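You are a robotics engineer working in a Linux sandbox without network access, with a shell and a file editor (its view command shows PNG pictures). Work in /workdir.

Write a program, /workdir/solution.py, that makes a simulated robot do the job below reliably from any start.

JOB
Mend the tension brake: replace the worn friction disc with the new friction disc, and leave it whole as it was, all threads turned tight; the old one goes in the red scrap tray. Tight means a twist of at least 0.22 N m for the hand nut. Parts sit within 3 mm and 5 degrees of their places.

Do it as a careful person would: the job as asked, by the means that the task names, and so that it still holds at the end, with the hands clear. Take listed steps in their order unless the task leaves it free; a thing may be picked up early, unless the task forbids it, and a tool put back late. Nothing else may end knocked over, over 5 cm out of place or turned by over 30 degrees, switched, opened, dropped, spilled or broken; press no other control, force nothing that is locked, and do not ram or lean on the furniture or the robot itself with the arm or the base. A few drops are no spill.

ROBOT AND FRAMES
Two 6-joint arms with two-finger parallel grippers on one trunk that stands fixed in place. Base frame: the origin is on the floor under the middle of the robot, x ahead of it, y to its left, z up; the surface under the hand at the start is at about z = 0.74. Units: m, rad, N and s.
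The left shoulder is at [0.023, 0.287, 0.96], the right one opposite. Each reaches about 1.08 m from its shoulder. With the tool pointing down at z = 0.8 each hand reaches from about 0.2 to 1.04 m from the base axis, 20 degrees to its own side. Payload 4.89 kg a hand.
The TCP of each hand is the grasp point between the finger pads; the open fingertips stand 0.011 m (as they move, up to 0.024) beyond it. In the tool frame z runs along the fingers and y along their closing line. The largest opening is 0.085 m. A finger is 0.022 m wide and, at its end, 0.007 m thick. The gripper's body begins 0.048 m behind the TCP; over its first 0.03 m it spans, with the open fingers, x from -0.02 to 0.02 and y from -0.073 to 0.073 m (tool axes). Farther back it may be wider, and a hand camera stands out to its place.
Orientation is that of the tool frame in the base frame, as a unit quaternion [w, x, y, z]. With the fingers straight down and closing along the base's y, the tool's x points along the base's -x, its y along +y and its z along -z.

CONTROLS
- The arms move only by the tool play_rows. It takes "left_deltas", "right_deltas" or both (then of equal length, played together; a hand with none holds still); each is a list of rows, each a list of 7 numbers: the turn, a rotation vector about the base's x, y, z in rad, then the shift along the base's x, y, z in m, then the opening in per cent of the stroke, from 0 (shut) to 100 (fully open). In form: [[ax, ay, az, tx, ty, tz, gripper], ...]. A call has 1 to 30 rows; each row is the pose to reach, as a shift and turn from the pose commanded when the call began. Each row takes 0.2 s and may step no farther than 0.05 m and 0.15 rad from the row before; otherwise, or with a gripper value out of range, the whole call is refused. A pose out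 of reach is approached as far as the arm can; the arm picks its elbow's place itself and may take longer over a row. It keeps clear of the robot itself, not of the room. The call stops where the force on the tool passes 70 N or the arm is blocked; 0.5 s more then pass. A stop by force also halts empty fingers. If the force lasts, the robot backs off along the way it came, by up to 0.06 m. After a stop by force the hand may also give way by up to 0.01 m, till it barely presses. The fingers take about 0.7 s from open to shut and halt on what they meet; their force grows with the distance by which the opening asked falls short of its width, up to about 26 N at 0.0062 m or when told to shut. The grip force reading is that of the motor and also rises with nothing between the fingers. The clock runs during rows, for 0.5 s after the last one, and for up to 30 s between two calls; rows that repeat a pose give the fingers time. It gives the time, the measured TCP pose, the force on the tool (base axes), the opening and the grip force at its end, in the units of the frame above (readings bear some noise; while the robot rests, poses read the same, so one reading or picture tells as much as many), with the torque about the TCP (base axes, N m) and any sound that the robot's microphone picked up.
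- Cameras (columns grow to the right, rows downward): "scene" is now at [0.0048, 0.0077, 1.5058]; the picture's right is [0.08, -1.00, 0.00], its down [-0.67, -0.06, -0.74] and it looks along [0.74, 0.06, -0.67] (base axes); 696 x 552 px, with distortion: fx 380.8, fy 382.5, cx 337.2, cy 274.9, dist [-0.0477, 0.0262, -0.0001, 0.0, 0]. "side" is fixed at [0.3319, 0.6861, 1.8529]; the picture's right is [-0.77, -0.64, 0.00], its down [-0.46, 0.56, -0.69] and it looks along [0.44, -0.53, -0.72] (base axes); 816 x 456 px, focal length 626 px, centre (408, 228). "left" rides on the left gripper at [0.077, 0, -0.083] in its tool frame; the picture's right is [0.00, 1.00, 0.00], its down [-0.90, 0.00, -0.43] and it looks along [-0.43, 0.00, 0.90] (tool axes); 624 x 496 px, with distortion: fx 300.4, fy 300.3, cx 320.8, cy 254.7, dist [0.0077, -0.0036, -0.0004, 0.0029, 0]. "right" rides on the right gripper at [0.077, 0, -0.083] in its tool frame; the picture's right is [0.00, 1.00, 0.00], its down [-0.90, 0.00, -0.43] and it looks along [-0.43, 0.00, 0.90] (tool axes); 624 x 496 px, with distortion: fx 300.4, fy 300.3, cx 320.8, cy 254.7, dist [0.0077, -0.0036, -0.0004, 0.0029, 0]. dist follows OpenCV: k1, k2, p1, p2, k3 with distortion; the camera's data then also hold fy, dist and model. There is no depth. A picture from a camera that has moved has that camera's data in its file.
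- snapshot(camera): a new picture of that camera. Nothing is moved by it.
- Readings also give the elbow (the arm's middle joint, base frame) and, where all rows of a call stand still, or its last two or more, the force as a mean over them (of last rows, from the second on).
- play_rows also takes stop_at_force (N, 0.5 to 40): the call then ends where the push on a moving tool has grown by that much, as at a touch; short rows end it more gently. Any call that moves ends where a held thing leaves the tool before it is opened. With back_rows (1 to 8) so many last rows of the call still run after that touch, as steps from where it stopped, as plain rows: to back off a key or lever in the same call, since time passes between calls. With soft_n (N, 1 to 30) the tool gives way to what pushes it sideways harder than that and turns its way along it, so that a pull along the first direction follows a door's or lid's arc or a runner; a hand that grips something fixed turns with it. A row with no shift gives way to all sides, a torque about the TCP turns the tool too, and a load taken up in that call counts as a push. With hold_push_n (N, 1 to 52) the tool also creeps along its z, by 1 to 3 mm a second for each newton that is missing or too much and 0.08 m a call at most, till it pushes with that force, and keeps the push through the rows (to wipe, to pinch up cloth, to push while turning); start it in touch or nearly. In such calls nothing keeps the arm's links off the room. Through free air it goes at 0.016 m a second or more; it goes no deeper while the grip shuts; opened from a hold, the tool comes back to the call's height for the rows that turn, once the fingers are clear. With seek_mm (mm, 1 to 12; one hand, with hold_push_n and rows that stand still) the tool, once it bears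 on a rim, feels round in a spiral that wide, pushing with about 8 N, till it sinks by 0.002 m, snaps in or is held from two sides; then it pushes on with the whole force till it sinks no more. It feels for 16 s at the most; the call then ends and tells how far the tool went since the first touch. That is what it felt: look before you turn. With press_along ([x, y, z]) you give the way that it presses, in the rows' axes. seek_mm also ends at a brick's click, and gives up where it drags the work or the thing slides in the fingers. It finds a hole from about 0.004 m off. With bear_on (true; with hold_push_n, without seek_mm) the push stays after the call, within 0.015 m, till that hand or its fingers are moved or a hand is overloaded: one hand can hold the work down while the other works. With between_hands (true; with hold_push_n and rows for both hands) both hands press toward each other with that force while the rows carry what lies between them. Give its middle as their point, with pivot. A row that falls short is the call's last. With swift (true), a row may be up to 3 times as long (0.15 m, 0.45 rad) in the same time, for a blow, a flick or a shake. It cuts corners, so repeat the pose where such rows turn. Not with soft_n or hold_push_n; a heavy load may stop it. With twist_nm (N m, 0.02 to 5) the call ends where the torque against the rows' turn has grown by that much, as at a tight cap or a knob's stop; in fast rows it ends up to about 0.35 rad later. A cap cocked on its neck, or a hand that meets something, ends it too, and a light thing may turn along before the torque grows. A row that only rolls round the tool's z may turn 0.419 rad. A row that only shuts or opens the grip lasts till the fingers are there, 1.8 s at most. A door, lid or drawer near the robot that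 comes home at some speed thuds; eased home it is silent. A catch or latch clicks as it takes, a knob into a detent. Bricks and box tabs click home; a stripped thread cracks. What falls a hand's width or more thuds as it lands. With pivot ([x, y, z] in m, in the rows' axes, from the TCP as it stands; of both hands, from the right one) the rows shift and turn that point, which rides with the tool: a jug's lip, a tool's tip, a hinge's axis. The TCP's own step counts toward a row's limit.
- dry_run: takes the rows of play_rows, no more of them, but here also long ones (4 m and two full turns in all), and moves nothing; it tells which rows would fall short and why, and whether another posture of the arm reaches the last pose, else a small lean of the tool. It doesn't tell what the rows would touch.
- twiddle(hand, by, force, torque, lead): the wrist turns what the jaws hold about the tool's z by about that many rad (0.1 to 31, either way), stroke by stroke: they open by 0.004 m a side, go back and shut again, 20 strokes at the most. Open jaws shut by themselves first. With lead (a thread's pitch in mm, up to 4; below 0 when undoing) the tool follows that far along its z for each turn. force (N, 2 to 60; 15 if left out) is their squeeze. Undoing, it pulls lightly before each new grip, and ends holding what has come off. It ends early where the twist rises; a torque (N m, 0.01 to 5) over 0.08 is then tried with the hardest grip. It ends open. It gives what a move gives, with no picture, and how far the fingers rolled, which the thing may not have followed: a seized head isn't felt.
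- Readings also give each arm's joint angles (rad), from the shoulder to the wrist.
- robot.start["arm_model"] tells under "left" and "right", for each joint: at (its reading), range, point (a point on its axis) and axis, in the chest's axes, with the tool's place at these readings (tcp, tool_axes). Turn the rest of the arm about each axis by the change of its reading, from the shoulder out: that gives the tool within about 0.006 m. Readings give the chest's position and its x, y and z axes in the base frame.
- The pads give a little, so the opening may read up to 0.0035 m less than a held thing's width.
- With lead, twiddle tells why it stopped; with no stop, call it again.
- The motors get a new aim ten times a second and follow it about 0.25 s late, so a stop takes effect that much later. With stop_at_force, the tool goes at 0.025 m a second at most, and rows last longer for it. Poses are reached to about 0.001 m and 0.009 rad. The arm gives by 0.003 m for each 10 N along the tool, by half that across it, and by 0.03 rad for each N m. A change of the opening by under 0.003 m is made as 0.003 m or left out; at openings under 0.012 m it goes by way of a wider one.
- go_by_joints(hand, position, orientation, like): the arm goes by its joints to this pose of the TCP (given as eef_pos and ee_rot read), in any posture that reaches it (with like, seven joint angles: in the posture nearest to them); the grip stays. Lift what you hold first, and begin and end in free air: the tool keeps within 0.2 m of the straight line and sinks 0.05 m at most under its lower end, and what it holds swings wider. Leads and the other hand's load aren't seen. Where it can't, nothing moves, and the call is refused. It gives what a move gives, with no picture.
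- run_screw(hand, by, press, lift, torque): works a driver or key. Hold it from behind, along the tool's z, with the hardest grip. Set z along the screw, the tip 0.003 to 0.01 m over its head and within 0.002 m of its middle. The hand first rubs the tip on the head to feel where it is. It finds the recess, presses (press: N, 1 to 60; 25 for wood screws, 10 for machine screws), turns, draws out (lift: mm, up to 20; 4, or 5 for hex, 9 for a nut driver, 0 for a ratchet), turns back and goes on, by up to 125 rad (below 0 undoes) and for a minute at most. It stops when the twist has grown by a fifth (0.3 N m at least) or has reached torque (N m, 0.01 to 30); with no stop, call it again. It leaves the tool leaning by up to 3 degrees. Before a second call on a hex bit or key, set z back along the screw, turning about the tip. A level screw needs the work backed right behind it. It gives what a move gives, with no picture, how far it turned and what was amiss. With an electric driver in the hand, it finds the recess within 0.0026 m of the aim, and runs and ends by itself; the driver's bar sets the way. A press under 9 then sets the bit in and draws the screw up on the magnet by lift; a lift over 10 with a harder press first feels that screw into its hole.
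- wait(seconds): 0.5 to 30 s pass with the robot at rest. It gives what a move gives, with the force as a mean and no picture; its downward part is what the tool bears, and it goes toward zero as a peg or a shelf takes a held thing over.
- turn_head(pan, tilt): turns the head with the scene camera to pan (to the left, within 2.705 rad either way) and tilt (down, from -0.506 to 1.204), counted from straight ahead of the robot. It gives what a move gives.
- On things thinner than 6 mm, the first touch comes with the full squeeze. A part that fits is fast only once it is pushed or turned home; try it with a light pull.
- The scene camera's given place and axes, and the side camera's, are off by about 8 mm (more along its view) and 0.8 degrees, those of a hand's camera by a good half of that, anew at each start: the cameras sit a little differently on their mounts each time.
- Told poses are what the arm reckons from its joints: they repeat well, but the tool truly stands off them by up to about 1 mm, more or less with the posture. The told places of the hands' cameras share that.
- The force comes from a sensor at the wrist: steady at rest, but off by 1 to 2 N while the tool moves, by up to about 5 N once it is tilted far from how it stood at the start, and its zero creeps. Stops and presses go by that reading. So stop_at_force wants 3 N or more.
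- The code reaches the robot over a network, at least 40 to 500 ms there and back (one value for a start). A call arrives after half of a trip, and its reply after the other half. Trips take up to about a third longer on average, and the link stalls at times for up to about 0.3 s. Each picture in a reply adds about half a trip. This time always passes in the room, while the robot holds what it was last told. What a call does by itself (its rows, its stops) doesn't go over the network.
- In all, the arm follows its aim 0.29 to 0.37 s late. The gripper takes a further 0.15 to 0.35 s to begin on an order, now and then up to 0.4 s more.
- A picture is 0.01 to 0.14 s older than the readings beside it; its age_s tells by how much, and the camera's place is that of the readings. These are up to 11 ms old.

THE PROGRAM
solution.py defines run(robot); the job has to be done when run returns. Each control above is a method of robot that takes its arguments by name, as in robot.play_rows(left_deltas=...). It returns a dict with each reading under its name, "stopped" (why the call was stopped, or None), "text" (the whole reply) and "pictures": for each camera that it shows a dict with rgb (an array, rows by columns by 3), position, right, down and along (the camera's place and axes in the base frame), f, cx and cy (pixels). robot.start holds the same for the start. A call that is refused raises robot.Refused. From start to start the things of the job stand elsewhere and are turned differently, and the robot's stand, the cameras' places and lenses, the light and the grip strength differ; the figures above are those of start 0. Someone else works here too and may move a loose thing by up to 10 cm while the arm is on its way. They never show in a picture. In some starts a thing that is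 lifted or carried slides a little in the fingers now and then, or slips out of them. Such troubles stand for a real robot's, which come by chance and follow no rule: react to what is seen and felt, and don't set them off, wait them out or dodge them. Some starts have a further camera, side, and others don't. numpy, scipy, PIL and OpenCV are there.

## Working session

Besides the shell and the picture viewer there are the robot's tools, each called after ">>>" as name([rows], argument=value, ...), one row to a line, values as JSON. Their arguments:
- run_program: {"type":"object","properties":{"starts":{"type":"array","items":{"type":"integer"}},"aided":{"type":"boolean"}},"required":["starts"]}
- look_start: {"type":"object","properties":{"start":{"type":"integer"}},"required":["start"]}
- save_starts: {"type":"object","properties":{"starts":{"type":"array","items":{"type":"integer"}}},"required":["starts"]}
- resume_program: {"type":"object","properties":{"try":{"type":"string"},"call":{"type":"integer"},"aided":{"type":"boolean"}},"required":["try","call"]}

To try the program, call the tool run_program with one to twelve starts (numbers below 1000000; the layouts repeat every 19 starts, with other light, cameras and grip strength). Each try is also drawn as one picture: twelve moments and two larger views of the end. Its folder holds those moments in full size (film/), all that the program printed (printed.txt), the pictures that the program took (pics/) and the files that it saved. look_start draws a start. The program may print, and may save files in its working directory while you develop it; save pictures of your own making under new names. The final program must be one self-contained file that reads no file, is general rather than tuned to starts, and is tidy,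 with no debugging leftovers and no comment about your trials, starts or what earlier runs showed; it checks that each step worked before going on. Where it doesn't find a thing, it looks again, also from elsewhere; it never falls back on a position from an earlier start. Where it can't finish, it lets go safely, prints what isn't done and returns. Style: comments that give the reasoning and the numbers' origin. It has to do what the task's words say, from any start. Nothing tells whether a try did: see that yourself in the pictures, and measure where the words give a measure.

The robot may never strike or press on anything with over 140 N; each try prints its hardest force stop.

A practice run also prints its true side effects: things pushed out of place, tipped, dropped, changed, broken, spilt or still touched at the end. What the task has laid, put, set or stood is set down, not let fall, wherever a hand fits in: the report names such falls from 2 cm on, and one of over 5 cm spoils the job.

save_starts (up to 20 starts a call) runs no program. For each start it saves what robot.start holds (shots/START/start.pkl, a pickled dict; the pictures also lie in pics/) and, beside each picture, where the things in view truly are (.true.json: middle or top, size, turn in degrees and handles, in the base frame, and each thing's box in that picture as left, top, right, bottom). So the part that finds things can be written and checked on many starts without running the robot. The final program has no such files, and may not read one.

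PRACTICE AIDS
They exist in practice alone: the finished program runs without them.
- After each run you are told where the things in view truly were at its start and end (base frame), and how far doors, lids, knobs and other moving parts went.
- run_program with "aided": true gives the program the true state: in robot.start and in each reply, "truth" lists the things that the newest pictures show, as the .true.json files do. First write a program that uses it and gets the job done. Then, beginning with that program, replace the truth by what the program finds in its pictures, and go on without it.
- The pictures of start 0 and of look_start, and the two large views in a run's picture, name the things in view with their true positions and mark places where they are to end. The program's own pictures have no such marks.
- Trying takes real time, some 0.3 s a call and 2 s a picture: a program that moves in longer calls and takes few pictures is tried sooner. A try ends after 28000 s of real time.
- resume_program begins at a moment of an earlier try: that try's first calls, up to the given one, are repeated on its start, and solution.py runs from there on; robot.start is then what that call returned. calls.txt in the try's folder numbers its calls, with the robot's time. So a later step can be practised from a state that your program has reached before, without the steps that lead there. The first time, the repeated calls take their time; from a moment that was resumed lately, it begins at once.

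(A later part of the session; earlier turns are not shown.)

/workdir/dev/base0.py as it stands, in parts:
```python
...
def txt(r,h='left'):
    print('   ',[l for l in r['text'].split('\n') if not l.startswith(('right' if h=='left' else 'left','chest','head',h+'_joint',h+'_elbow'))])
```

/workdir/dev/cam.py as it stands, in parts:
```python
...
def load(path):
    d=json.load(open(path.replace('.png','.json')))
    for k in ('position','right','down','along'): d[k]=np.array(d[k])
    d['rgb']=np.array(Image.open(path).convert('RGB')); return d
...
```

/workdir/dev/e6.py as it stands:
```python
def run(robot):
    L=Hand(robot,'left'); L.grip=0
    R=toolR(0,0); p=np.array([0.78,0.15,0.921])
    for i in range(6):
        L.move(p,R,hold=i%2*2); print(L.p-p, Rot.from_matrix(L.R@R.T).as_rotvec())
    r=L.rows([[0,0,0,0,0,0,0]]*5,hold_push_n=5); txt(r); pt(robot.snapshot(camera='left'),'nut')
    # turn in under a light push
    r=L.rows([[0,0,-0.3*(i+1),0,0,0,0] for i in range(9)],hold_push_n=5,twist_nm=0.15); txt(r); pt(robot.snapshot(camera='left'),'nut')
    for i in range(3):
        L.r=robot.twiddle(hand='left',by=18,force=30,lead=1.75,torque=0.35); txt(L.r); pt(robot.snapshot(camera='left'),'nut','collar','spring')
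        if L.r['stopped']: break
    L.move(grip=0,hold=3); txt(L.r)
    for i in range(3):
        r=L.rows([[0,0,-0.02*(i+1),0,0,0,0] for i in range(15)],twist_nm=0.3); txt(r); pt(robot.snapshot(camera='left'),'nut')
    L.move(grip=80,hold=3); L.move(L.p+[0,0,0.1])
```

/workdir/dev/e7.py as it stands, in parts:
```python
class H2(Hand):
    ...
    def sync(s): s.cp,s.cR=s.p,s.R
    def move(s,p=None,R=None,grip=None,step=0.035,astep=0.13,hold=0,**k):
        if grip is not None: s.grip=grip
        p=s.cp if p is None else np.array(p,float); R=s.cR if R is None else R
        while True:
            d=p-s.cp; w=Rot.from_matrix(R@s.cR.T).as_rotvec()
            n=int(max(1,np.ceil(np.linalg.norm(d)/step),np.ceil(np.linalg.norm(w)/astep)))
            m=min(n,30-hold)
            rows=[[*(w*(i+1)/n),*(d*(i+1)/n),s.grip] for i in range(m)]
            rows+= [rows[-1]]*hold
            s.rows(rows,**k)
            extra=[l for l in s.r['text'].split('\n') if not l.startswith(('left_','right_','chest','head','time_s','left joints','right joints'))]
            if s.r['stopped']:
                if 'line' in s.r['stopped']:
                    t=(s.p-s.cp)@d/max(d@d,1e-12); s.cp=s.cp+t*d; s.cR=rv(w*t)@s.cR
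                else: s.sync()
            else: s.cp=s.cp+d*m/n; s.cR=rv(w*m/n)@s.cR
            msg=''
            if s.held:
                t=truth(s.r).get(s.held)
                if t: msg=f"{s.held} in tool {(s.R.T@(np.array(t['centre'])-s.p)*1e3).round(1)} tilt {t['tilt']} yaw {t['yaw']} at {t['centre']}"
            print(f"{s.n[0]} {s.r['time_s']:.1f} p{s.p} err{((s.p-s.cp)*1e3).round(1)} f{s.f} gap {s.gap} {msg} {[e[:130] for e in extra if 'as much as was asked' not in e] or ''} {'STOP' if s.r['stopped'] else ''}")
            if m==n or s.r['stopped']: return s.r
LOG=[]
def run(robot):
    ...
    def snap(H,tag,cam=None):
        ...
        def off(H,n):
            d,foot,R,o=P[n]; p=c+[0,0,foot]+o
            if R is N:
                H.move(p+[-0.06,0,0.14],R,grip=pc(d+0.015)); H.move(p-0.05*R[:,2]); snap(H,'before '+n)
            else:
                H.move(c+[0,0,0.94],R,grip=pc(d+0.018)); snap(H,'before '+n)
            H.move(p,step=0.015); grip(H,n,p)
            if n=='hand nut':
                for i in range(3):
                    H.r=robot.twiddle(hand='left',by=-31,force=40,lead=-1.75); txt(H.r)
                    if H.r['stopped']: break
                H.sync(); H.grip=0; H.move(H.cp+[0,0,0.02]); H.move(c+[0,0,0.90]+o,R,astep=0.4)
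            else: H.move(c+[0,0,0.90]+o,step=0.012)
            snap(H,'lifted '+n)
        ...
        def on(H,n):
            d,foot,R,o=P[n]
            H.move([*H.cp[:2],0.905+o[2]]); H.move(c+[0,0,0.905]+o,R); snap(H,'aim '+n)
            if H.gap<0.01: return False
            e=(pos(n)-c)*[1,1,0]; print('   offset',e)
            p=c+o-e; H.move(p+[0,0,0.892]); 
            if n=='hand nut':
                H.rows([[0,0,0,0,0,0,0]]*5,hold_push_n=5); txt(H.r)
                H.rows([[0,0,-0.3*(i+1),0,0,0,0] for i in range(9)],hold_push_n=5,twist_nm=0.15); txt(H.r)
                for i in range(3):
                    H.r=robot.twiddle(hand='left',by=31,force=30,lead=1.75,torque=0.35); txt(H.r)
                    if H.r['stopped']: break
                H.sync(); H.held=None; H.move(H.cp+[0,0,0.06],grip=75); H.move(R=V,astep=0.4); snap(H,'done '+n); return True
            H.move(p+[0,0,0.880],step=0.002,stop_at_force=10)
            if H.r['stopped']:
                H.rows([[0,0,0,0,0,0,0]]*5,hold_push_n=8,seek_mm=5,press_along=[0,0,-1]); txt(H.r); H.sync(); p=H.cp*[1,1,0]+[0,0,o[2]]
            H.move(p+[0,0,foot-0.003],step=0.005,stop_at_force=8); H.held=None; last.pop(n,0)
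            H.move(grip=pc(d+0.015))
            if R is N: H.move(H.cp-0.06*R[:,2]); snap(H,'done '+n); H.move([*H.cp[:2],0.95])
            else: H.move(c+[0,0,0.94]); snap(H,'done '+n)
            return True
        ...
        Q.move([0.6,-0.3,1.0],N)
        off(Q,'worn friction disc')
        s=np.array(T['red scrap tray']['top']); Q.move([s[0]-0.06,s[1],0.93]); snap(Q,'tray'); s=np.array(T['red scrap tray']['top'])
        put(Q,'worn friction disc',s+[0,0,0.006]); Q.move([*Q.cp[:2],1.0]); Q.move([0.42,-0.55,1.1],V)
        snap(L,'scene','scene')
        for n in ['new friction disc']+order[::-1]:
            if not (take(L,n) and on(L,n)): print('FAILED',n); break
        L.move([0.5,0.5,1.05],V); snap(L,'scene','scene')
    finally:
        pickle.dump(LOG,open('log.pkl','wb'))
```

>>> run_program(starts=[0,1,2,3], aided=true)

```text
start 0: the program ran to its end; ended at 480 s after 174 calls; force stops 12, the hardest at 118 N; side effects: none; picture: runs/008_start0/film.png
truly, at the start (base frame, m): new friction disc middle [0.903, 0.238, 0.766], turned 31.0 degrees; brake drum middle [0.78, -0.05, 0.804], turned -90.0 degrees; pressure plate middle [0.78, -0.074, 0.827], turned -90.0 degrees; brake spring middle [0.78, -0.05, 0.851], turned -90.0 degrees; thrust collar middle [0.78, -0.05, 0.872], turned -90.0 degrees; hand nut middle [0.78, -0.05, 0.889], turned -90.0 degrees; red scrap tray top [0.87, -0.35, 0.745], turned -90.0 degrees
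truly, at the end (base frame, m): new friction disc middle [1.046, -0.205, 0.744], turned 50.0 degrees; brake drum middle [0.78, -0.05, 0.804], turned -84.0 degrees; pressure plate middle [0.787, -0.073, 0.827], turned -72.0 degrees; brake spring middle [0.779, -0.05, 0.851], turned 174.0 degrees; thrust collar middle [0.78, -0.05, 0.872], turned 135.0 degrees; hand nut middle [0.78, -0.05, 0.898], turned 117.0 degrees; red scrap tray top [0.87, -0.35, 0.745], turned -90.0 degrees
 'left_mean force: [-0.18, -0.39, 5.71]', 'left_wrist_torque: [0.04, -0.1, -0.05]', 'left_finger_gap: 0.0336', 'left_grasp_force: 25.8', "left joints allow a turn about the tool's z of: [3.316, -2.618]", 'the left tool went since the first touch: [-0.0022, -0.0005, -0.0023]', 'stops so far: 12, the hardest at 118 N']
l 452.1 p[ 0.7704 -0.0497  0.873 ] err[-0.1 -0.1  0. ] f[ 0.2 -1.3 -0.3] gap 0.0331 brake drum in tool [33.9  0.  60.8] tilt 0 yaw -84.0 at [0.78, -0.05, 0.804] ['stops so far: 12, the hardest at 118 N'] STOP
l 453.6 p[ 0.7704 -0.0496  0.873 ] err[-0.1  0.   0. ] f[ 0.1 -1.1 -1. ] gap 0.0533  ['stops so far: 12, the hardest at 118 N'] 
l 455.0 p[ 0.7318 -0.049   0.919 ] err[-0.1  0.6  0. ] f[ 0.2 -0.4 -1.3] gap 0.0533  ['stops so far: 12, the hardest at 118 N'] 
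l 456.6 p[ 0.7321 -0.0488  0.9499] err[ 0.2  0.8 -0.1] f[-0.2 -0.2 -1.4] gap 0.0533  ['stops so far: 12, the hardest at 118 N'] 
l 458.7 p[ 0.7792 -0.0505  0.9506] err[-0.4 -0.3  0.6] f[-0.3 -0.3  0.3] gap 0.0485  ['stops so far: 12, the hardest at 118 N'] 
l 459.8 p[ 0.7793 -0.0501  0.923 ] err[-0.3  0.1  0.8] f[-0.3  0.2 -0.3] gap 0.0485  ['stops so far: 12, the hardest at 118 N'] 
l 461.4 p[ 0.7792 -0.0502  0.8931] err[-0.4 -0.   0.9] f[-0.1  0.1 -0.1] gap 0.0485  ['stops so far: 12, the hardest at 118 N'] 
l 463.8 p[ 0.7805 -0.0505  0.8653] err[ 0.9 -0.3 13.1] f[-1.9  2.2 22.2] gap 0.0535  ['stops so far: 12, the hardest at 118 N'] 
l 470.5 p[ 0.7805 -0.0505  0.8653] err[ 0.9 -0.3 13.1] f[-1.2  2.2 22.2] gap 0.0535  ['stops so far: 12, the hardest at 118 N'] 
l 472.6 p[ 0.7796 -0.0503  0.9248] err[0. 0. 0.] f[ 0.6 -0.3 -1. ] gap 0.0408 pressure plate in tool [  0.6 -24.   97.8] tilt 0 yaw -72.0 at [0.787, -0.073, 0.827] ['stops so far: 12, the hardest at 118 N', 'stopped in row 3 (left hand): the held thing left the tool; the commanded pose is now the measured one'] STOP
l 474.3 p[ 0.7803 -0.0505  0.939 ] err[0. 0. 0.] f[ 0.4  0.9 -0.3] gap 0.0 pressure plate in tool [ -6.2 -22.5 112. ] tilt 0 yaw -72.0 at [0.787, -0.073, 0.827] ['stops so far: 12, the hardest at 118 N', 'stopped in row 3 (left hand): the held thing left the tool; the commanded pose is now the measured one'] STOP
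    MOVED brake spring [ 0.781 -0.051  0.851] [ 0.779 -0.05   0.851] 0 174.0
FAILED pressure plate
l 479.3 p[0.499  0.4998 1.05  ] err[-1.  -0.2  0. ] f[0.3 0.1 0. ] gap 0.0 pressure plate in tool [-284.8 -573.5  225.3] tilt 0 yaw -72.0 at [0.787, -0.073, 0.827] ['stops so far: 12, the hardest at 118 N']

start 1: the program crashed; ended at 237 s after 25 calls; force stops 0; side effects: tb nut is still touched; picture: runs/008_start1/film.png
truly, at the start (base frame, m): new friction disc middle [0.942, 0.38, 0.766], turned -39.0 degrees; brake drum middle [0.83, 0.1, 0.804], turned -90.0 degrees; pressure plate middle [0.83, 0.076, 0.827], turned -90.0 degrees; brake spring middle [0.83, 0.1, 0.851], turned -90.0 degrees; thrust collar middle [0.83, 0.1, 0.872], turned -90.0 degrees; hand nut middle [0.83, 0.1, 0.889], turned -90.0 degrees; red scrap tray top [0.92, -0.2, 0.745], turned -90.0 degrees
truly, at the end (base frame, m): new friction disc middle [0.942, 0.38, 0.766], turned -39.0 degrees; brake drum middle [0.83, 0.1, 0.804], turned -90.0 degrees; pressure plate middle [0.83, 0.076, 0.827], turned -90.0 degrees; brake spring middle [0.83, 0.1, 0.851], turned -90.0 degrees; thrust collar middle [0.83, 0.1, 0.872], turned -90.0 degrees; hand nut middle [0.83, 0.1, 0.924], turned -160.0 degrees; red scrap tray top [0.92, -0.2, 0.745], turned -90.0 degrees; leaflet middle [1.133, 0.208, 0.873], turned -84.0 degrees; disc peg middle [0.942, 0.38, 0.758], turned -129.0 degrees; scrap tray middle [0.92, -0.2, 0.757], turned -90.0 degrees

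l 28.3 p[0.8296 0.1006 0.9401] err[-0.4  0.6  0.1] f[ 0.1  0.2 -0.4] gap 0.0592   
l 30.1 p[0.8296 0.1002 0.9055] err[-0.4  0.2 -0. ] f[-0.1 -0.2  0.1] gap 0.0592   
l 32.6 p[0.8293 0.0996 0.906 ] err[-0.7 -0.4  0.5] f[-0.4 -1.1  2.6] gap 0.0413   
    ['time_s: 105.5', 'left_eef_pos: [0.8302, 0.0998, 0.9105]', 'left_ee_rot: [-0.001, 0.941, -0.337, 0.005]', 'left_contact_force: [-0.2, 0.2, 0.0]', 'left_mean force: [0.01, 0.08, -0.15]', 'left_wrist_torque: [-0.04, -0.05, 0.01]', 'left_finger_gap: 0.0612', 'left_grasp_force: 0.1', 'fingers rolled: -15.01', 'strokes: 6']
    ['time_s: 173.4', 'left_eef_pos: [0.8301, 0.0998, 0.9143]', 'left_ee_rot: [0.003, 0.943, -0.333, 0.0]', 'left_contact_force: [0.1, 0.0, -0.5]', 'left_mean force: [0.29, -0.07, -0.36]', 'left_wrist_torque: [0.0, 0.02, 0.03]', 'left_finger_gap: 0.0612', 'left_grasp_force: 0.0', 'fingers rolled: -12.566', 'strokes: 5']
    ['time_s: 235.4', 'left_eef_pos: [0.8303, 0.0996, 0.9213]', 'left_ee_rot: [0.004, 0.944, -0.329, 0.002]', 'left_contact_force: [0.1, 0.4, -1.2]', 'left_wrist_torque: [-0.04, 0.0, 0.0]', 'left_finger_gap: 0.0413', 'left_grasp_force: 26.3', 'fingers rolled: -9.442', 'strokes: 6', 'stopped: it has come off its thread and is still held']
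l 236.5 p[0.8303 0.0996 0.9418] err[0.  0.  0.5] f[ 0.1 -0.2 -0.6] gap 0.0413 hand nut in tool [-0.6 -0.2 17.8] tilt 1 yaw -160.0 at [0.83, 0.1, 0.924]  
Traceback (most recent call last):
  File "solution.py", line 183, in run
    off(L,n); put(L,n,spot[n]); L.move([*L.cp[:2],0.95])
    ~~~^^^^^
  File "solution.py", line 140, in off
    H.sync(); H.grip=0; H.move(H.cp+[0,0,0.02]); H.move(c+[0,0,0.90]+o,R,astep=0.4)
                                                 ~~~~~~^^^^^^^^^^^^^^^^^^^^^^^^^^^^
  File "solution.py", line 77, in move
    s.rows(rows,**k)
    ~~~~~~^^^^^^^^^^
  File "solution.py", line 28, in rows
    s.r=s.robot.play_rows(**{s.n+'_deltas':[list(map(float,r)) for r in rows]},**k)
        ~~~~~~~~~~~~~~~~~^^^^^^^^^^^^^^^^^^^^^^^^^^^^^^^^^^^^^^^^^^^^^^^^^^^^^^^^^^
Refused: row 1 steps farther than a row can; nothing moved

start 2: the program crashed; ended at 223 s after 25 calls; force stops 0; side effects: tb nut is still touched; picture: runs/008_start2/film.png
truly, at the start (base frame, m): new friction disc middle [0.848, 0.423, 0.766], turned 28.0 degrees; brake drum middle [0.88, 0.15, 0.804], turned -90.0 degrees; pressure plate middle [0.88, 0.126, 0.827], turned -90.0 degrees; brake spring middle [0.88, 0.15, 0.851], turned -90.0 degrees; thrust collar middle [0.88, 0.15, 0.872], turned -90.0 degrees; hand nut middle [0.88, 0.15, 0.889], turned -90.0 degrees; red scrap tray top [0.97, -0.15, 0.745], turned -90.0 degrees; disc peg middle [0.848, 0.423, 0.758], turned -62.0 degrees
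truly, at the end (base frame, m): new friction disc middle [0.848, 0.423, 0.766], turned 28.0 degrees; brake drum middle [0.88, 0.15, 0.804], turned -90.0 degrees; pressure plate middle [0.88, 0.126, 0.827], turned -90.0 degrees; brake spring middle [0.88, 0.15, 0.851], turned -90.0 degrees; thrust collar middle [0.88, 0.15, 0.872], turned -90.0 degrees; hand nut middle [0.88, 0.15, 0.923], turned -129.0 degrees; red scrap tray top [0.97, -0.15, 0.745], turned -90.0 degrees; leaflet middle [1.186, 0.153, 0.873], turned -94.0 degrees; disc peg middle [0.848, 0.423, 0.758], turned -62.0 degrees; scrap tray middle [0.97, -0.15, 0.757], turned -90.0 degrees
l 26.0 p[0.88   0.1497 0.9399] err[ 0.  -0.3 -0.1] f[0.6 0.3 0.2] gap 0.0591   
l 27.5 p[0.8798 0.1497 0.9056] err[-0.2 -0.3  0.1] f[0.5 0.  0.5] gap 0.0591   
l 29.4 p[0.8797 0.1499 0.9057] err[-0.3 -0.1  0.2] f[ 0.4 -1.4  0.5] gap 0.0413   
    ['time_s: 101.7', 'left_eef_pos: [0.8797, 0.1499, 0.9104]', 'left_ee_rot: [-0.002, 0.939, -0.344, -0.002]', 'left_contact_force: [0.5, 0.3, -0.8]', 'left_mean force: [0.62, 0.2, -0.68]', 'left_wrist_torque: [-0.04, 0.05, 0.01]', 'left_finger_gap: 0.0613', 'left_grasp_force: 0.0', 'fingers rolled: -15.01', 'strokes: 6']
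    ['time_s: 171.8', 'left_eef_pos: [0.88, 0.1498, 0.9149]', 'left_ee_rot: [-0.001, 0.941, -0.339, -0.004]', 'left_contact_force: [0.3, -0.5, -0.2]', 'left_mean force: [0.16, -0.32, -0.22]', 'left_wrist_torque: [0.07, 0.0, -0.01]', 'left_finger_gap: 0.0613', 'left_grasp_force: 0.0', 'fingers rolled: -12.566', 'strokes: 5']
    ['time_s: 221.9', 'left_eef_pos: [0.8804, 0.1505, 0.9222]', 'left_ee_rot: [0.003, 0.942, -0.336, 0.001]', 'left_contact_force: [0.5, 0.0, -0.3]', 'left_wrist_torque: [0.01, 0.04, 0.0]', 'left_finger_gap: 0.0413', 'left_grasp_force: 31.2', 'fingers rolled: -9.425', 'strokes: 4', 'stopped: it has come off its thread and is still held']
l 222.8 p[0.8801 0.1505 0.9418] err[-0.3  0.  -0.4] f[ 0.5 -0.3 -0.6] gap 0.0413 hand nut in tool [ 0.2  0.3 18.8] tilt 1 yaw -129.0 at [0.88, 0.15, 0.923]  
Traceback (most recent call last):
  File "solution.py", line 183, in run
    off(L,n); put(L,n,spot[n]); L.move([*L.cp[:2],0.95])
    ~~~^^^^^
  File "solution.py", line 140, in off
    H.sync(); H.grip=0; H.move(H.cp+[0,0,0.02]); H.move(c+[0,0,0.90]+o,R,astep=0.4)
                                                 ~~~~~~^^^^^^^^^^^^^^^^^^^^^^^^^^^^
  File "solution.py", line 77, in move
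    s.rows(rows,**k)
    ~~~~~~^^^^^^^^^^
  File "solution.py", line 28, in rows
    s.r=s.robot.play_rows(**{s.n+'_deltas':[list(map(float,r)) for r in rows]},**k)
        ~~~~~~~~~~~~~~~~~^^^^^^^^^^^^^^^^^^^^^^^^^^^^^^^^^^^^^^^^^^^^^^^^^^^^^^^^^^
Refused: row 1 steps farther than a row can; nothing moved

start 3: the program crashed; ended at 207 s after 25 calls; force stops 0; side effects: tb nut is still touched; picture: runs/008_start3/film.png
truly, at the start (base frame, m): new friction disc middle [0.755, 0.201, 0.766], turned -16.0 degrees; brake drum middle [0.78, 0.05, 0.804], turned -90.0 degrees; pressure plate middle [0.78, 0.026, 0.827], turned -90.0 degrees; brake spring middle [0.78, 0.05, 0.851], turned -90.0 degrees; thrust collar middle [0.78, 0.05, 0.872], turned -90.0 degrees; hand nut middle [0.78, 0.05, 0.889], turned -90.0 degrees; red scrap tray top [0.87, -0.25, 0.745], turned -90.0 degrees; disc peg middle [0.755, 0.201, 0.758], turned -106.0 degrees
truly, at the end (base frame, m): new friction disc middle [0.755, 0.201, 0.766], turned -16.0 degrees; brake drum middle [0.78, 0.05, 0.804], turned -90.0 degrees; pressure plate middle [0.78, 0.026, 0.827], turned -90.0 degrees; brake spring middle [0.78, 0.05, 0.851], turned -90.0 degrees; thrust collar middle [0.78, 0.05, 0.872], turned -90.0 degrees; hand nut middle [0.78, 0.05, 0.923], turned 39.0 degrees; red scrap tray top [0.87, -0.25, 0.745], turned -90.0 degrees; disc peg middle [0.755, 0.201, 0.758], turned -106.0 degrees; leaflet middle [1.093, 0.144, 0.873], turned -94.0 degrees; scrap tray middle [0.87, -0.25, 0.757], turned -90.0 degrees
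5.0 p[0.7802 0.0498 0.9404] err[ 0.2 -0.2  0.4] f[0.5 0.  0. ] gap 0.0592   
l 26.6 p[0.7802 0.0499 0.9051] err[ 0.2 -0.1 -0.4] f[ 0.5  0.4 -0.4] gap 0.0592   
l 28.6 p[0.7802 0.05   0.9054] err[ 0.2  0.  -0.1] f[0.6 2.6 1.2] gap 0.0412   
    ['time_s: 101.8', 'left_eef_pos: [0.78, 0.0501, 0.9102]', 'left_ee_rot: [-0.002, 0.905, -0.425, -0.002]', 'left_contact_force: [0.7, 0.8, -0.7]', 'left_mean force: [0.41, 0.77, -0.85]', 'left_wrist_torque: [-0.11, 0.11, -0.01]', 'left_finger_gap: 0.0612', 'left_grasp_force: 0.1', 'fingers rolled: -14.835', 'strokes: 6']
    ['time_s: 170.3', 'left_eef_pos: [0.7799, 0.0502, 0.9143]', 'left_ee_rot: [0.006, 0.905, -0.426, -0.004]', 'left_contact_force: [1.0, 0.5, -0.4]', 'left_mean force: [0.79, 0.65, -0.36]', 'left_wrist_torque: [-0.08, 0.16, -0.01]', 'left_finger_gap: 0.0612', 'left_grasp_force: 0.1', 'fingers rolled: -12.566', 'strokes: 5']
    ['time_s: 205.4', 'left_eef_pos: [0.7797, 0.0503, 0.921]', 'left_ee_rot: [0.001, 0.904, -0.427, -0.001]', 'left_contact_force: [1.0, 0.5, -1.3]', 'left_wrist_torque: [-0.06, 0.15, -0.01]', 'left_finger_gap: 0.0412', 'left_grasp_force: 30.6', 'fingers rolled: -6.283', 'strokes: 3', 'stopped: it has come off its thread and is still held']
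l 206.4 p[0.7795 0.0503 0.9409] err[-0.2  0.  -0.1] f[ 0.7  0.2 -0.6] gap 0.0412 hand nut in tool [ 0.6 -0.2 17.9] tilt 1 yaw 39.0 at [0.78, 0.05, 0.923]  
Traceback (most recent call last):
  File "solution.py", line 183, in run
    off(L,n); put(L,n,spot[n]); L.move([*L.cp[:2],0.95])
    ~~~^^^^^
  File "solution.py", line 140, in off
    H.sync(); H.grip=0; H.move(H.cp+[0,0,0.02]); H.move(c+[0,0,0.90]+o,R,astep=0.4)
                                                 ~~~~~~^^^^^^^^^^^^^^^^^^^^^^^^^^^^
  File "solution.py", line 77, in move
    s.rows(rows,**k)
    ~~~~~~^^^^^^^^^^
  File "solution.py", line 28, in rows
    s.r=s.robot.play_rows(**{s.n+'_deltas':[list(map(float,r)) for r in rows]},**k)
        ~~~~~~~~~~~~~~~~~^^^^^^^^^^^^^^^^^^^^^^^^^^^^^^^^^^^^^^^^^^^^^^^^^^^^^^^^^^
Refused: row 1 steps farther than a row can; nothing moved
```

```bash
cd /workdir; ls runs
```

```text
002_start8
003_start8
004_start8
005_start8
006_start8
007_start8
008_start0
008_start1
008_start2
008_start3
```

```bash
cd /workdir; grep -v "^    \['time" runs/008_start0/printed.txt | sed -e "s/'stops so far: \([0-9]*\), the hardest at \([0-9]*\) N'/S\1:\2/" -e 's/err\[[^]]*\]//' -e 's/  */ /g' -e 's/friction //' -e 's/the commanded pose.*//' | cut -c1-210 | sed -n 10,135p
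```

```text
l 30.1 p[ 0.7802 -0.0498 0.9051] f[0.1 0. 0.8] gap 0.0593 
l 32.8 p[ 0.7799 -0.0504 0.9055] f[-0.4 1.8 1.1] gap 0.0413 
l 240.2 p[ 0.779 -0.0504 0.9384] f[-0.3 0.8 -0.8] gap 0.0 hand nut in tool [-0.1 -0.7 40.4] tilt 0 yaw -138.0 at [0.78, -0.05, 0.898] 
l 242.3 p[ 0.7797 -0.0507 0.9323] f[-0.6 -2.1 8.2] gap 0.0 hand nut in tool [-0.1 0.9 34.3] tilt 0 yaw 166.0 at [0.78, -0.05, 0.898] 
l 245.5 p[0.5399 0.1505 0.9276] f[0.7 0.3 0.2] gap 0.0 hand nut in tool [-239.6 -200.9 31.4] tilt 0 yaw 161.0 at [0.78, -0.05, 0.898] 
l 247.4 p[0.5401 0.1504 0.7754] f[0.4 0.3 0. ] gap 0.0 hand nut in tool [-239.5 -200.9 -122.6] tilt 0 yaw 161.0 at [0.78, -0.05, 0.898] 
l 250.2 p[0.5401 0.1505 0.7637] f[ 0.1 0.4 -0.2] gap 0.0 hand nut in tool [-239.5 -201. -134.3] tilt 0 yaw 161.0 at [0.78, -0.05, 0.898] 
l 252.1 p[0.5401 0.1504 0.7639] f[0. 0.1 0.4] gap 0.0569 
l 254.0 p[0.5401 0.1503 0.8637] f[ 0.3 0.1 -1.6] gap 0.0569 
l 256.0 p[0.5397 0.1505 0.9499] f[ 0.2 0.2 -0.4] gap 0.0569 
l 258.7 p[ 0.7797 -0.0497 0.94 ] f[0.1 0.5 0.5] gap 0.0521 
l 260.9 p[ 0.7798 -0.0495 0.8922] f[ 0. 0.3 -0.3] gap 0.0521 
l 262.8 p[ 0.78 -0.0505 0.8926] f[ 0.5 -1.2 0.3] gap 0.0408 
l 264.7 p[ 0.7786 -0.0503 0.9074] f[ 1.4 -5.6 -30.8] gap 0.0413 thrust collar in tool [-1.9 0.2 35.4] tilt 0 yaw -90.0 at [0.78, -0.05, 0.872] 
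l 266.6 p[ 0.6953 -0.0144 0.9248] f[ 0.8 0.1 -0.3] gap 0.0 thrust collar in tool [-84.4 -35.6 53.3] tilt 0 yaw -90.0 at [0.78, -0.05, 0.872] ['stopped in row 3 (left hand): the held thing left the tool; 
l 268.9 p[0.5398 0.05 0.7737] f[ 0.1 0.8 -0.2] gap 0.0 thrust collar in tool [-240.4 -100.9 -96.9] tilt 0 yaw -90.0 at [0.78, -0.05, 0.872] 
l 271.8 p[0.5402 0.0503 0.7637] f[ 0.5 -0.1 0.4] gap 0.0 thrust collar in tool [-239.8 -101. -107.6] tilt 0 yaw -90.0 at [0.78, -0.05, 0.872] STOP
l 273.8 p[0.5401 0.0502 0.7637] f[ 0.5 0.1 -0.5] gap 0.0504 
l 275.8 p[0.5397 0.0502 0.8633] f[ 0.3 0. -1.1] gap 0.0504 
l 277.7 p[0.54 0.0502 0.9498] f[-0.8 0.3 -0.3] gap 0.0504 
l 280.3 p[ 0.7798 -0.0498 0.9391] f[-0.4 0. 0.3] gap 0.0403 
l 283.4 p[ 0.7798 -0.0505 0.8753] f[-1.5 -0.2 14.9] gap 0.0427 
l 284.9 p[ 0.7798 -0.0504 0.8753] f[-2.5 -1.9 14.2] gap 0.0432 
l 287.4 p[ 0.7785 -0.0501 0.8781] f[ 7.8 -3.1 -3.6] gap 0.0389 brake spring in tool [-2.5 -0.2 27. ] tilt 0 yaw -90.0 at [0.78, -0.05, 0.851] [S1:90, 'stopped in row 6 (left hand): the force on the tool passed 
l 289.3 p[ 0.7782 -0.0501 0.8778] f[ 8.1 -4.2 -2.4] gap 0.0391 brake spring in tool [-2.9 -0.2 26.7] tilt 0 yaw -90.0 at [0.78, -0.05, 0.851] [S2:108, 'stopped in row 3 (left hand): the force on the tool passed
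l 290.8 p[ 0.7778 -0.0502 0.8772] f[ 4.7 -3.1 -1.3] gap 0.0403 brake spring in tool [-3.3 0. 26.1] tilt 0 yaw -90.0 at [0.78, -0.05, 0.851] [S3:118, 'stopped in row 3 (left hand): the force on the tool passed i
l 292.1 p[ 0.778 -0.0503 0.8771] f[-0.2 1.1 -2.8] gap 0.0403 brake spring in tool [-3. 0.1 26. ] tilt 0 yaw -90.0 at [0.78, -0.05, 0.851] [S3:118] STOP
l 293.3 p[ 0.778 -0.0503 0.8771] f[ 0.2 0.7 -3.2] gap 0.0403 [S3:118] 
l 295.1 p[ 0.777 -0.0497 0.8789] f[ 9.4 -3.3 -3.2] gap 0.0391 [S4:118, 'stopped in row 3 (left hand): the force on the tool passed its limit at 80 N (the readings are from after the stop); the commanded'] STOP
l 297.2 p[ 0.7765 -0.0494 0.8791] f[ 5.2 -2.3 -7.2] gap 0.0401 [S5:118, 'stopped in row 3 (left hand): the force on the tool passed its limit at 87 N (the readings are from after the stop); the commanded'] STOP
l 299.2 p[ 0.7799 -0.0502 0.941 ] f[0.3 0.1 0. ] gap 0.048 [S5:118] 
l 302.7 p[ 0.7811 -0.0505 0.8657] f[-0.4 1.3 21.4] gap 0.0533 [S5:118] 
l 309.0 p[ 0.7811 -0.0506 0.8655] f[-2.6 3.9 20.2] gap 0.0535 [S5:118] 
l 311.3 p[ 0.7804 -0.0503 0.9023] f[ 0.4 0.2 -1.3] gap 0.0408 pressure plate in tool [ 0.5 -23.6 75.3] tilt 0 yaw -90.0 at [0.78, -0.074, 0.827] [S5:118, 'stopped in row 5 (left hand): the held thing left the t
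l 313.2 p[ 0.6895 -0.0867 0.9027] f[ 0.6 0.8 -0.1] gap 0.0101 pressure plate in tool [-89.9 12.5 76.4] tilt 0 yaw -90.0 at [0.78, -0.074, 0.827] [S5:118, 'stopped in row 4 (left hand): the held thing left the t
l 314.9 p[ 0.6296 -0.1094 0.7813] f[0.5 0.5 0.3] gap 0.0 pressure plate in tool [-150.6 35.7 -44.8] tilt 0 yaw -90.0 at [0.78, -0.074, 0.827] [S5:118] 
l 317.6 p[ 0.6299 -0.1098 0.7693] f[-0.1 0.4 0.6] gap 0.0 pressure plate in tool [-150.4 36.1 -56.8] tilt 0 yaw -90.0 at [0.78, -0.074, 0.827] [S5:118] 
l 319.4 p[ 0.6299 -0.1099 0.7694] f[0.3 0.4 0.5] gap 0.0463 [S5:118] 
l 321.3 p[ 0.6293 -0.1098 0.8697] f[-0.1 0.5 -0.8] gap 0.0463 [S5:118] 
l 323.2 p[ 0.6295 -0.11 0.9495] f[ 0. 0.9 -0.6] gap 0.0463 [S5:118] 
l 325.3 p[ 0.7138 -0.0496 0.9691] f[-0.8 0.1 -0.4] gap 0.0533 [S5:118] 
l 327.1 p[ 0.7419 -0.0501 0.8674] f[-0.3 -0.8 0.2] gap 0.0533 [S5:118] 
l 329.2 p[ 0.7653 -0.0545 0.8394] f[-24. -4. 18.2] gap 0.0619 [S5:118] 
l 330.8 p[ 0.7655 -0.0546 0.8392] f[-24.4 -3.6 18. ] gap 0.0624 [S5:118] 
l 332.6 p[ 0.7736 -0.0501 0.866 ] f[-1.3 -0.6 -0.7] gap 0.0331 brake drum in tool [34.7 0.4 51.7] tilt 0 yaw -90.0 at [0.78, -0.05, 0.804] [S5:118, 'stopped in row 4 (left hand): the held thing left the tool; 
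l 334.4 p[0.7035 0.0107 0.8659] f[ 0.3 -0.8 -0.7] gap 0.0 brake drum in tool [-18.9 -59.8 97.1] tilt 0 yaw -90.0 at [0.78, -0.05, 0.804] [S5:118, 'stopped in row 3 (left hand): the held thing left the tool; 
l 336.2 p[0.6245 0.0799 0.7883] f[-0.1 0. -1. ] gap 0.0 brake drum in tool [-129. -129.4 89. ] tilt 0 yaw -90.0 at [0.78, -0.05, 0.804] [S5:118] 
 MOVED brake spring [ 0.779 -0.049 0.851] [ 0.78 -0.051 0.851] 0 162.0
l 338.9 p[0.6242 0.08 0.7756] f[-0.4 -0.7 -0.5] gap 0.0 brake drum in tool [-137.6 -129.5 79.2] tilt 0 yaw -90.0 at [0.78, -0.05, 0.804] [S5:118] 
l 340.7 p[0.6242 0.08 0.7756] f[-0.1 -0.8 -0.7] gap 0.0545 [S5:118] 
l 342.7 p[0.6236 0.0799 0.8752] f[ 0.2 0. -0.7] gap 0.0545 [S5:118] 
l 344.6 p[0.6236 0.0798 0.9493] f[-0.7 -0.8 -1.3] gap 0.0545 [S5:118] 
l 348.1 p[0.4997 0.5002 1.0499] f[-0.3 -0.6 -0.4] gap 0.0545 [S5:118] 
r 351.5 p[ 0.5991 -0.3 1. ] f[1.2 1.6 0.4] gap 0.0852 [S5:118] 
r 354.2 p[ 0.718 -0.0497 0.9341] f[1.5 1.3 0.3] gap 0.0713 [S5:118] 
r 355.9 p[ 0.7457 -0.0501 0.8323] f[1.4 1.9 1.4] gap 0.0713 [S5:118] 
r 358.7 p[ 0.7743 -0.0487 0.8013] f[-11.4 0. 14. ] gap 0.084 [S5:118] 
r 360.3 p[ 0.7743 -0.0487 0.8013] f[-11.3 -0.1 13.6] gap 0.084 [S5:118] 
r 362.8 p[ 0.7703 -0.0532 0.8192] f[ -8. -11.3 5.7] gap 0.0749 worn disc in tool [13.8 2.3 32.8] tilt 2 yaw -91.0 at [0.78, -0.05, 0.785] [S6:118, 'stopped in row 7 (right hand): the force on the tool passed it
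 MOVED pressure plate [ 0.781 -0.074 0.827] [ 0.78 -0.074 0.836] 3 -89.0
 MOVED brake spring [ 0.78 -0.051 0.851] [ 0.78 -0.05 0.859] 3 163.0
 MOVED thrust collar [ 0.78 -0.05 0.872] [ 0.78 -0.05 0.88] 3 143.0
r 364.6 p[ 0.7667 -0.0575 0.8227] f[ 0.3 21.9 1.8] gap 0.0648 worn disc in tool [13.1 5.9 39.1] tilt 0 yaw -89.0 at [0.78, -0.05, 0.784] [S7:118, 'stopped in row 3 (right hand): the force on the tool passed its
r 366.3 p[ 0.7673 -0.0585 0.8216] f[-3.8 13.9 2.1] gap 0.0655 worn disc in tool [11.9 5.9 37.4] tilt 0 yaw -88.0 at [0.78, -0.05, 0.785] [S8:118, 'stopped in row 3 (right hand): the force on the tool passed its
r 367.6 p[ 0.7687 -0.0602 0.8202] f[-3.5 12.9 3.1] gap 0.0703 worn disc in tool [12.9 6.6 36.5] tilt 0 yaw -87.0 at [0.78, -0.05, 0.784] [S9:118, 'stopped in row 3 (right hand): the force on the tool passed its
r 369.4 p[ 0.7682 -0.0585 0.8206] f[ 0.4 2.3 -0.4] gap 0.0667 worn disc in tool [12.2 4.9 36.1] tilt 0 yaw -88.0 at [0.78, -0.05, 0.785] [S9:118] STOP
r 371.4 p[ 0.7672 -0.0585 0.8194] f[-2.4 2.4 -0.3] gap 0.072 [S9:118] 
r 373.4 p[ 0.7677 -0.059 0.9206] f[ 1.5 0.6 -0.4] gap 0.072 [S9:118] 
 MOVED pressure plate [ 0.78 -0.074 0.836] [ 0.789 -0.072 0.827] 0 -67.0
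 MOVED brake spring [ 0.78 -0.05 0.858] [ 0.78 -0.05 0.851] 0 -177.0
 MOVED thrust collar [ 0.78 -0.05 0.88] [ 0.78 -0.05 0.872] 0 167.0
r 375.3 p[ 0.7682 -0.0591 0.9993] f[ 1.7 1.5 -0.5] gap 0.072 [S9:118] 
r 379.9 p[ 0.4197 -0.5501 1.0994] f[0.9 0.5 0.1] gap 0.072 [S9:118] 
l 384.9 p[0.9013 0.2398 1.0502] f[-0.6 0. -0.8] gap 0.0744 [S9:118] 
l 387.2 p[0.871 0.2398 0.8662] f[-0.2 -0.6 -0.2] gap 0.0744 [S9:118] 
l 389.1 p[0.9013 0.2392 0.8156] f[-0.4 -0.2 -0.2] gap 0.0744 [S9:118] 
l 390.6 p[0.9011 0.2392 0.7756] f[-0.5 -0.2 -0.8] gap 0.0744 [S9:118] 
l 394.7 p[0.9012 0.2392 0.776 ] f[-0.3 0. -0.4] gap 0.0557 [S9:118] 
l 397.1 p[0.9005 0.2385 0.9188] f[-0.3 0.2 -0.8] gap 0.0557 new disc in tool [5.1 0.5 8.5] tilt 0 yaw 31.0 at [0.902, 0.239, 0.909] [S9:118] 
l 399.9 p[ 0.798 -0.016 0.9254] f[ 1. -1.4 2.6] gap 0.0559 new disc in tool [-9.3 1. 18.2] tilt 20 yaw 62.0 at [0.817, -0.014, 0.918] [S10:118, 'stopped in row 9 (left hand): the force on the tool passed its li
 offset [0.037 0.037 0. ]
l 402.1 p[ 0.7453 -0.0696 0.9099] f[-6.9 -5.4 -3.6] gap 0.0139 new disc in tool [-111.4 -164.1 309.3] tilt 172 yaw 9.0 at [1.047, -0.203, 0.748] ['heard: thud', S10:118, 'stopped in row 3 (left hand): the held 
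l 405.4 p[ 0.7452 -0.0831 0.8968] f[ 0.4 -0.6 -1.4] gap 0.0 new disc in tool [-114.8 -152.1 303.9] tilt 180 yaw 50.0 at [1.046, -0.205, 0.744] [S10:118] 
l 409.7 p[ 0.7453 -0.0839 0.8273] f[ 0. -0.5 0.6] gap 0.0 new disc in tool [-161.8 -147.9 252.9] tilt 180 yaw 50.0 at [1.046, -0.205, 0.744] [S10:118] STOP
l 411.9 p[ 0.7444 -0.0832 0.8274] f[-3.3 -1.6 -0.1] gap 0.0737 [S10:118] 
l 413.2 p[ 0.7063 -0.0829 0.8728] f[ 0. -0.5 -1.3] gap 0.0715 [S10:118] 
 MOVED pressure plate [ 0.789 -0.072 0.827] [ 0.786 -0.073 0.827] 0 -77.0
l 415.1 p[ 0.7068 -0.0832 0.9491] f[-0.8 0. -1.6] gap 0.0715 [S10:118] 
l 416.7 p[ 0.7775 -0.0462 0.9499] f[-0.7 -0.2 -0.7] gap 0.0564 [S10:118] 
l 418.0 p[ 0.7472 -0.0463 0.9182] f[ 0.4 0. -0.5] gap 0.0564 [S10:118] 
l 419.8 p[ 0.777 -0.0467 0.8688] f[-0.5 -0.3 0.7] gap 0.0564 [S10:118] 
l 422.0 p[ 0.779 -0.0485 0.8455] f[ 1.6 -3.7 28.9] gap 0.06 [S10:118] 
 MOVED thrust collar [ 0.78 -0.05 0.872] [ 0.78 -0.05 0.874] 3 157.0
l 425.2 p[ 0.7774 -0.0483 0.8487] f[-1.2 -2.4 32.4] gap 0.0473 [S10:118] 
l 427.2 p[ 0.7746 -0.0493 0.8756] f[-1.9 -3. -1.2] gap 0.0365 brake drum in tool [41.9 -1.3 58.3] tilt 0 yaw -84.0 at [0.78, -0.05, 0.804] [S10:118, 'stopped in row 4 (left hand): the held thing left the tool; 
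l 428.8 p[ 0.7733 -0.0492 0.8759] f[ 4. -2.6 -5.1] gap 0.0365 brake drum in tool [38.4 -2.3 61.1] tilt 0 yaw -84.0 at [0.78, -0.05, 0.804] [S11:118, 'stopped in row 2 (left hand): the force on the tool passed i
 offset [0. 0. 0.]
l 431.2 p[ 0.7728 -0.0491 0.8761] f[-0.2 1. -6.3] gap 0.0367 brake drum in tool [36.2 -2.8 62.7] tilt 0 yaw -84.0 at [0.78, -0.05, 0.804] [S12:118, 'stopped in row 2 (left hand): the force on the tool passed it
l 433.2 p[ 0.7728 -0.0492 0.8759] f[-1.5 0.9 -3.8] gap 0.0372 brake drum in tool [36. -2.7 62.6] tilt 0 yaw -84.0 at [0.78, -0.05, 0.804] [S12:118] STOP
l 452.1 p[ 0.7704 -0.0497 0.873 ] f[ 0.2 -1.3 -0.3] gap 0.0331 brake drum in tool [33.9 0. 60.8] tilt 0 yaw -84.0 at [0.78, -0.05, 0.804] [S12:118] STOP
l 453.6 p[ 0.7704 -0.0496 0.873 ] f[ 0.1 -1.1 -1. ] gap 0.0533 [S12:118] 
l 455.0 p[ 0.7318 -0.049 0.919 ] f[ 0.2 -0.4 -1.3] gap 0.0533 [S12:118] 
l 456.6 p[ 0.7321 -0.0488 0.9499] f[-0.2 -0.2 -1.4] gap 0.0533 [S12:118] 
l 458.7 p[ 0.7792 -0.0505 0.9506] f[-0.3 -0.3 0.3] gap 0.0485 [S12:118] 
l 459.8 p[ 0.7793 -0.0501 0.923 ] f[-0.3 0.2 -0.3] gap 0.0485 [S12:118] 
l 461.4 p[ 0.7792 -0.0502 0.8931] f[-0.1 0.1 -0.1] gap 0.0485 [S12:118] 
l 463.8 p[ 0.7805 -0.0505 0.8653] f[-1.9 2.2 22.2] gap 0.0535 [S12:118] 
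l 470.5 p[ 0.7805 -0.0505 0.8653] f[-1.2 2.2 22.2] gap 0.0535 [S12:118] 
l 472.6 p[ 0.7796 -0.0503 0.9248] f[ 0.6 -0.3 -1. ] gap 0.0408 pressure plate in tool [ 0.6 -24. 97.8] tilt 0 yaw -72.0 at [0.787, -0.073, 0.827] [S12:118, 'stopped in row 3 (left hand): the held thing left the
l 474.3 p[ 0.7803 -0.0505 0.939 ] f[ 0.4 0.9 -0.3] gap 0.0 pressure plate in tool [ -6.2 -22.5 112. ] tilt 0 yaw -72.0 at [0.787, -0.073, 0.827] [S12:118, 'stopped in row 3 (left hand): the held thing left the 
 MOVED brake spring [ 0.781 -0.051 0.851] [ 0.779 -0.05 0.851] 0 174.0
FAILED pressure plate
l 479.3 p[0.499 0.4998 1.05 ] f[0.3 0.1 0. ] gap 0.0 pressure plate in tool [-284.8 -573.5 225.3] tilt 0 yaw -72.0 at [0.787, -0.073, 0.827] [S12:118] 
```

```bash
cd /workdir; grep "^    \['time" runs/008_start0/printed.txt | head -3 | cut -c1-420; sed -n 1,9p runs/008_start0/printed.txt | cut -c1-150; for s in 0 1 2 3; do python3 -c "
import pickle; L=pickle.load(open('runs/008_start$s/log.pkl','rb')); print($s,len(L))"; done; ls -la --time-style=full-iso runs/008_start*/printed.txt runs/008_start*/solution.py
```

```text
    ['time_s: 100.0', 'left_eef_pos: [0.7797, -0.0506, 0.9087]', 'left_ee_rot: [0.0, 0.907, -0.42, -0.002]', 'left_contact_force: [0.1, 0.2, -0.1]', 'left_mean force: [0.32, 0.11, -0.04]', 'left_wrist_torque: [-0.02, 0.02, -0.02]', 'left_finger_gap: 0.0612', 'left_grasp_force: 0.0', 'fingers rolled: -11.711', 'strokes: 6']
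    ['time_s: 168.5', 'left_eef_pos: [0.7794, -0.0504, 0.9132]', 'left_ee_rot: [0.002, 0.907, -0.422, 0.005]', 'left_contact_force: [0.3, 0.7, -0.5]', 'left_mean force: [0.52, 0.63, -0.45]', 'left_wrist_torque: [-0.09, 0.04, -0.02]', 'left_finger_gap: 0.0612', 'left_grasp_force: 0.0', 'fingers rolled: -12.566', 'strokes: 5']
    ['time_s: 238.4', 'left_eef_pos: [0.7794, -0.0506, 0.9178]', 'left_ee_rot: [-0.002, 0.906, -0.423, 0.007]', 'left_contact_force: [0.7, 0.5, 0.6]', 'left_mean force: [0.81, 0.37, 0.5]', 'left_wrist_torque: [-0.07, 0.09, 0.0]', 'left_finger_gap: 0.0612', 'left_grasp_force: 0.0', 'fingers rolled: -12.566', 'strokes: 5']
r 2.7 p[ 0.4196 -0.5499  1.1002] err[-0.4  0.1  0.2] f[ 0.  -0.5  0.5] gap 0.0852   
l 5.8 p[ 0.7197 -0.0499  1.0295] err[-0.3  0.1 -0.5] f[-0.1  0.3 -0.1] gap 0.0852   
l 7.9 p[ 0.7799 -0.05    0.9593] err[-0.1  0.  -0.7] f[-0.2  0.1  0.4] gap 0.0852   
l 11.7 p[ 0.78   -0.0503  0.9593] err[ 0.  -0.3 -0.7] f[-0.2  0.2  0.3] gap 0.0852   
l 17.6 p[ 0.7798 -0.0504  0.9596] err[-0.2 -0.4 -0.4] f[ 0.   0.2 -0.1] gap 0.0852   
l 21.4 p[ 0.7797 -0.0505  0.9593] err[-0.3 -0.5 -0.7] f[-0.3 -0.7  0.8] gap 0.0852   
l 23.9 p[ 0.6947 -0.0499  0.9396] err[-0.3  0.1 -0.4] f[ 0.2 -0.7  0. ] gap 0.0852   
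l 26.3 p[ 0.7797 -0.0501  0.9599] err[-0.3 -0.1 -0.1] f[-0.1 -0.1  0.5] gap 0.0852   
l 28.0 p[ 0.78   -0.0497  0.94  ] err[0.  0.3 0. ] f[-0.1 -0.4  0.2] gap 0.0593   
0 61
1 9
2 9
3 9
-rw-r--r-- 1 agent agent 20510 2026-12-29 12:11:05.513142108 +0000 runs/008_start0/printed.txt
-rw-r--r-- 1 agent agent 10796 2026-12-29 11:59:36.443493808 +0000 runs/008_start0/solution.py
-rw-r--r-- 1 agent agent  3154 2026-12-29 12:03:23.396242747 +0000 runs/008_start1/printed.txt
-rw-r--r-- 1 agent agent 10796 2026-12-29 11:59:36.026426850 +0000 runs/008_start1/solution.py
-rw-r--r-- 1 agent agent  3161 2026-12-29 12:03:05.040241973 +0000 runs/008_start2/printed.txt
-rw-r--r-- 1 agent agent 10796 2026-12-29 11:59:36.732376284 +0000 runs/008_start2/solution.py
-rw-r--r-- 1 agent agent  3164 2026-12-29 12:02:46.248241180 +0000 runs/008_start3/printed.txt
-rw-r--r-- 1 agent agent 10796 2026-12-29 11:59:37.035978422 +0000 runs/008_start3/solution.py
```

```bash
cd /workdir; python3 - <<'E'
s=open('dev/e7.py').read()
s=s.replace("""            if m==n or s.r['stopped']: return s.r
LOG""","""            if s.r['stopped'] and 'as much as was asked' not in s.r['stopped']: raise Abort(s.r['stopped'])
            if s.held and s.gap<0.012: raise Abort('empty')
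            if m==n or s.r['stopped']: return s.r
class Abort(Exception): pass
LOG""")
s=s.replace("""                for i in range(3):
                    H.r=robot.twiddle(hand='left',by=-31,force=40,lead=-1.75); txt(H.r)
                    if H.r['stopped']: break
                H.sync(); H.grip=0; H.move(H.cp+[0,0,0.02]); H.move(c+[0,0,0.90]+o,R,astep=0.4)""","""                for i in range(6):
                    H.r=robot.twiddle(hand='left',by=-31,force=40,lead=-1.75); txt(H.r)
                    if H.r['stopped']: break
                if 'come off' not in str(H.r['stopped']): raise Abort('nut')
                H.sync(); H.grip=0; H.move(H.cp+[0,0,0.02]); H.move(c+[0,0,0.905]+o,R)""")
s=s.replace("""                for i in range(3):
                    H.r=robot.twiddle(hand='left',by=31""","""                for i in range(5):
                    H.r=robot.twiddle(hand='left',by=31""")
s=s.replace("H.move(R=V,astep=0.4)","H.move(R=V)")
s=s.replace("""    finally:
""","""    except Abort as e:
        print('ABORT',e)
        for H in (L,Q):
            if H.held:
                n=H.held; H.held=None; robot.wait(seconds=2); snap(H,'aftermath'); snap(H,'aftermath','scene')
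                try:
                    H.move([H.cp[0]-0.02,H.cp[1],max(1.0,H.cp[2])],V); snap(H,'aftermath')
                except Abort: pass
                print('   NOW',T.get(n))
    finally:
""")
open('dev/e7.py','w').write(s)
E
cat dev/base0.py dev/e7.py > solution.py
```

```text
(no output)
```

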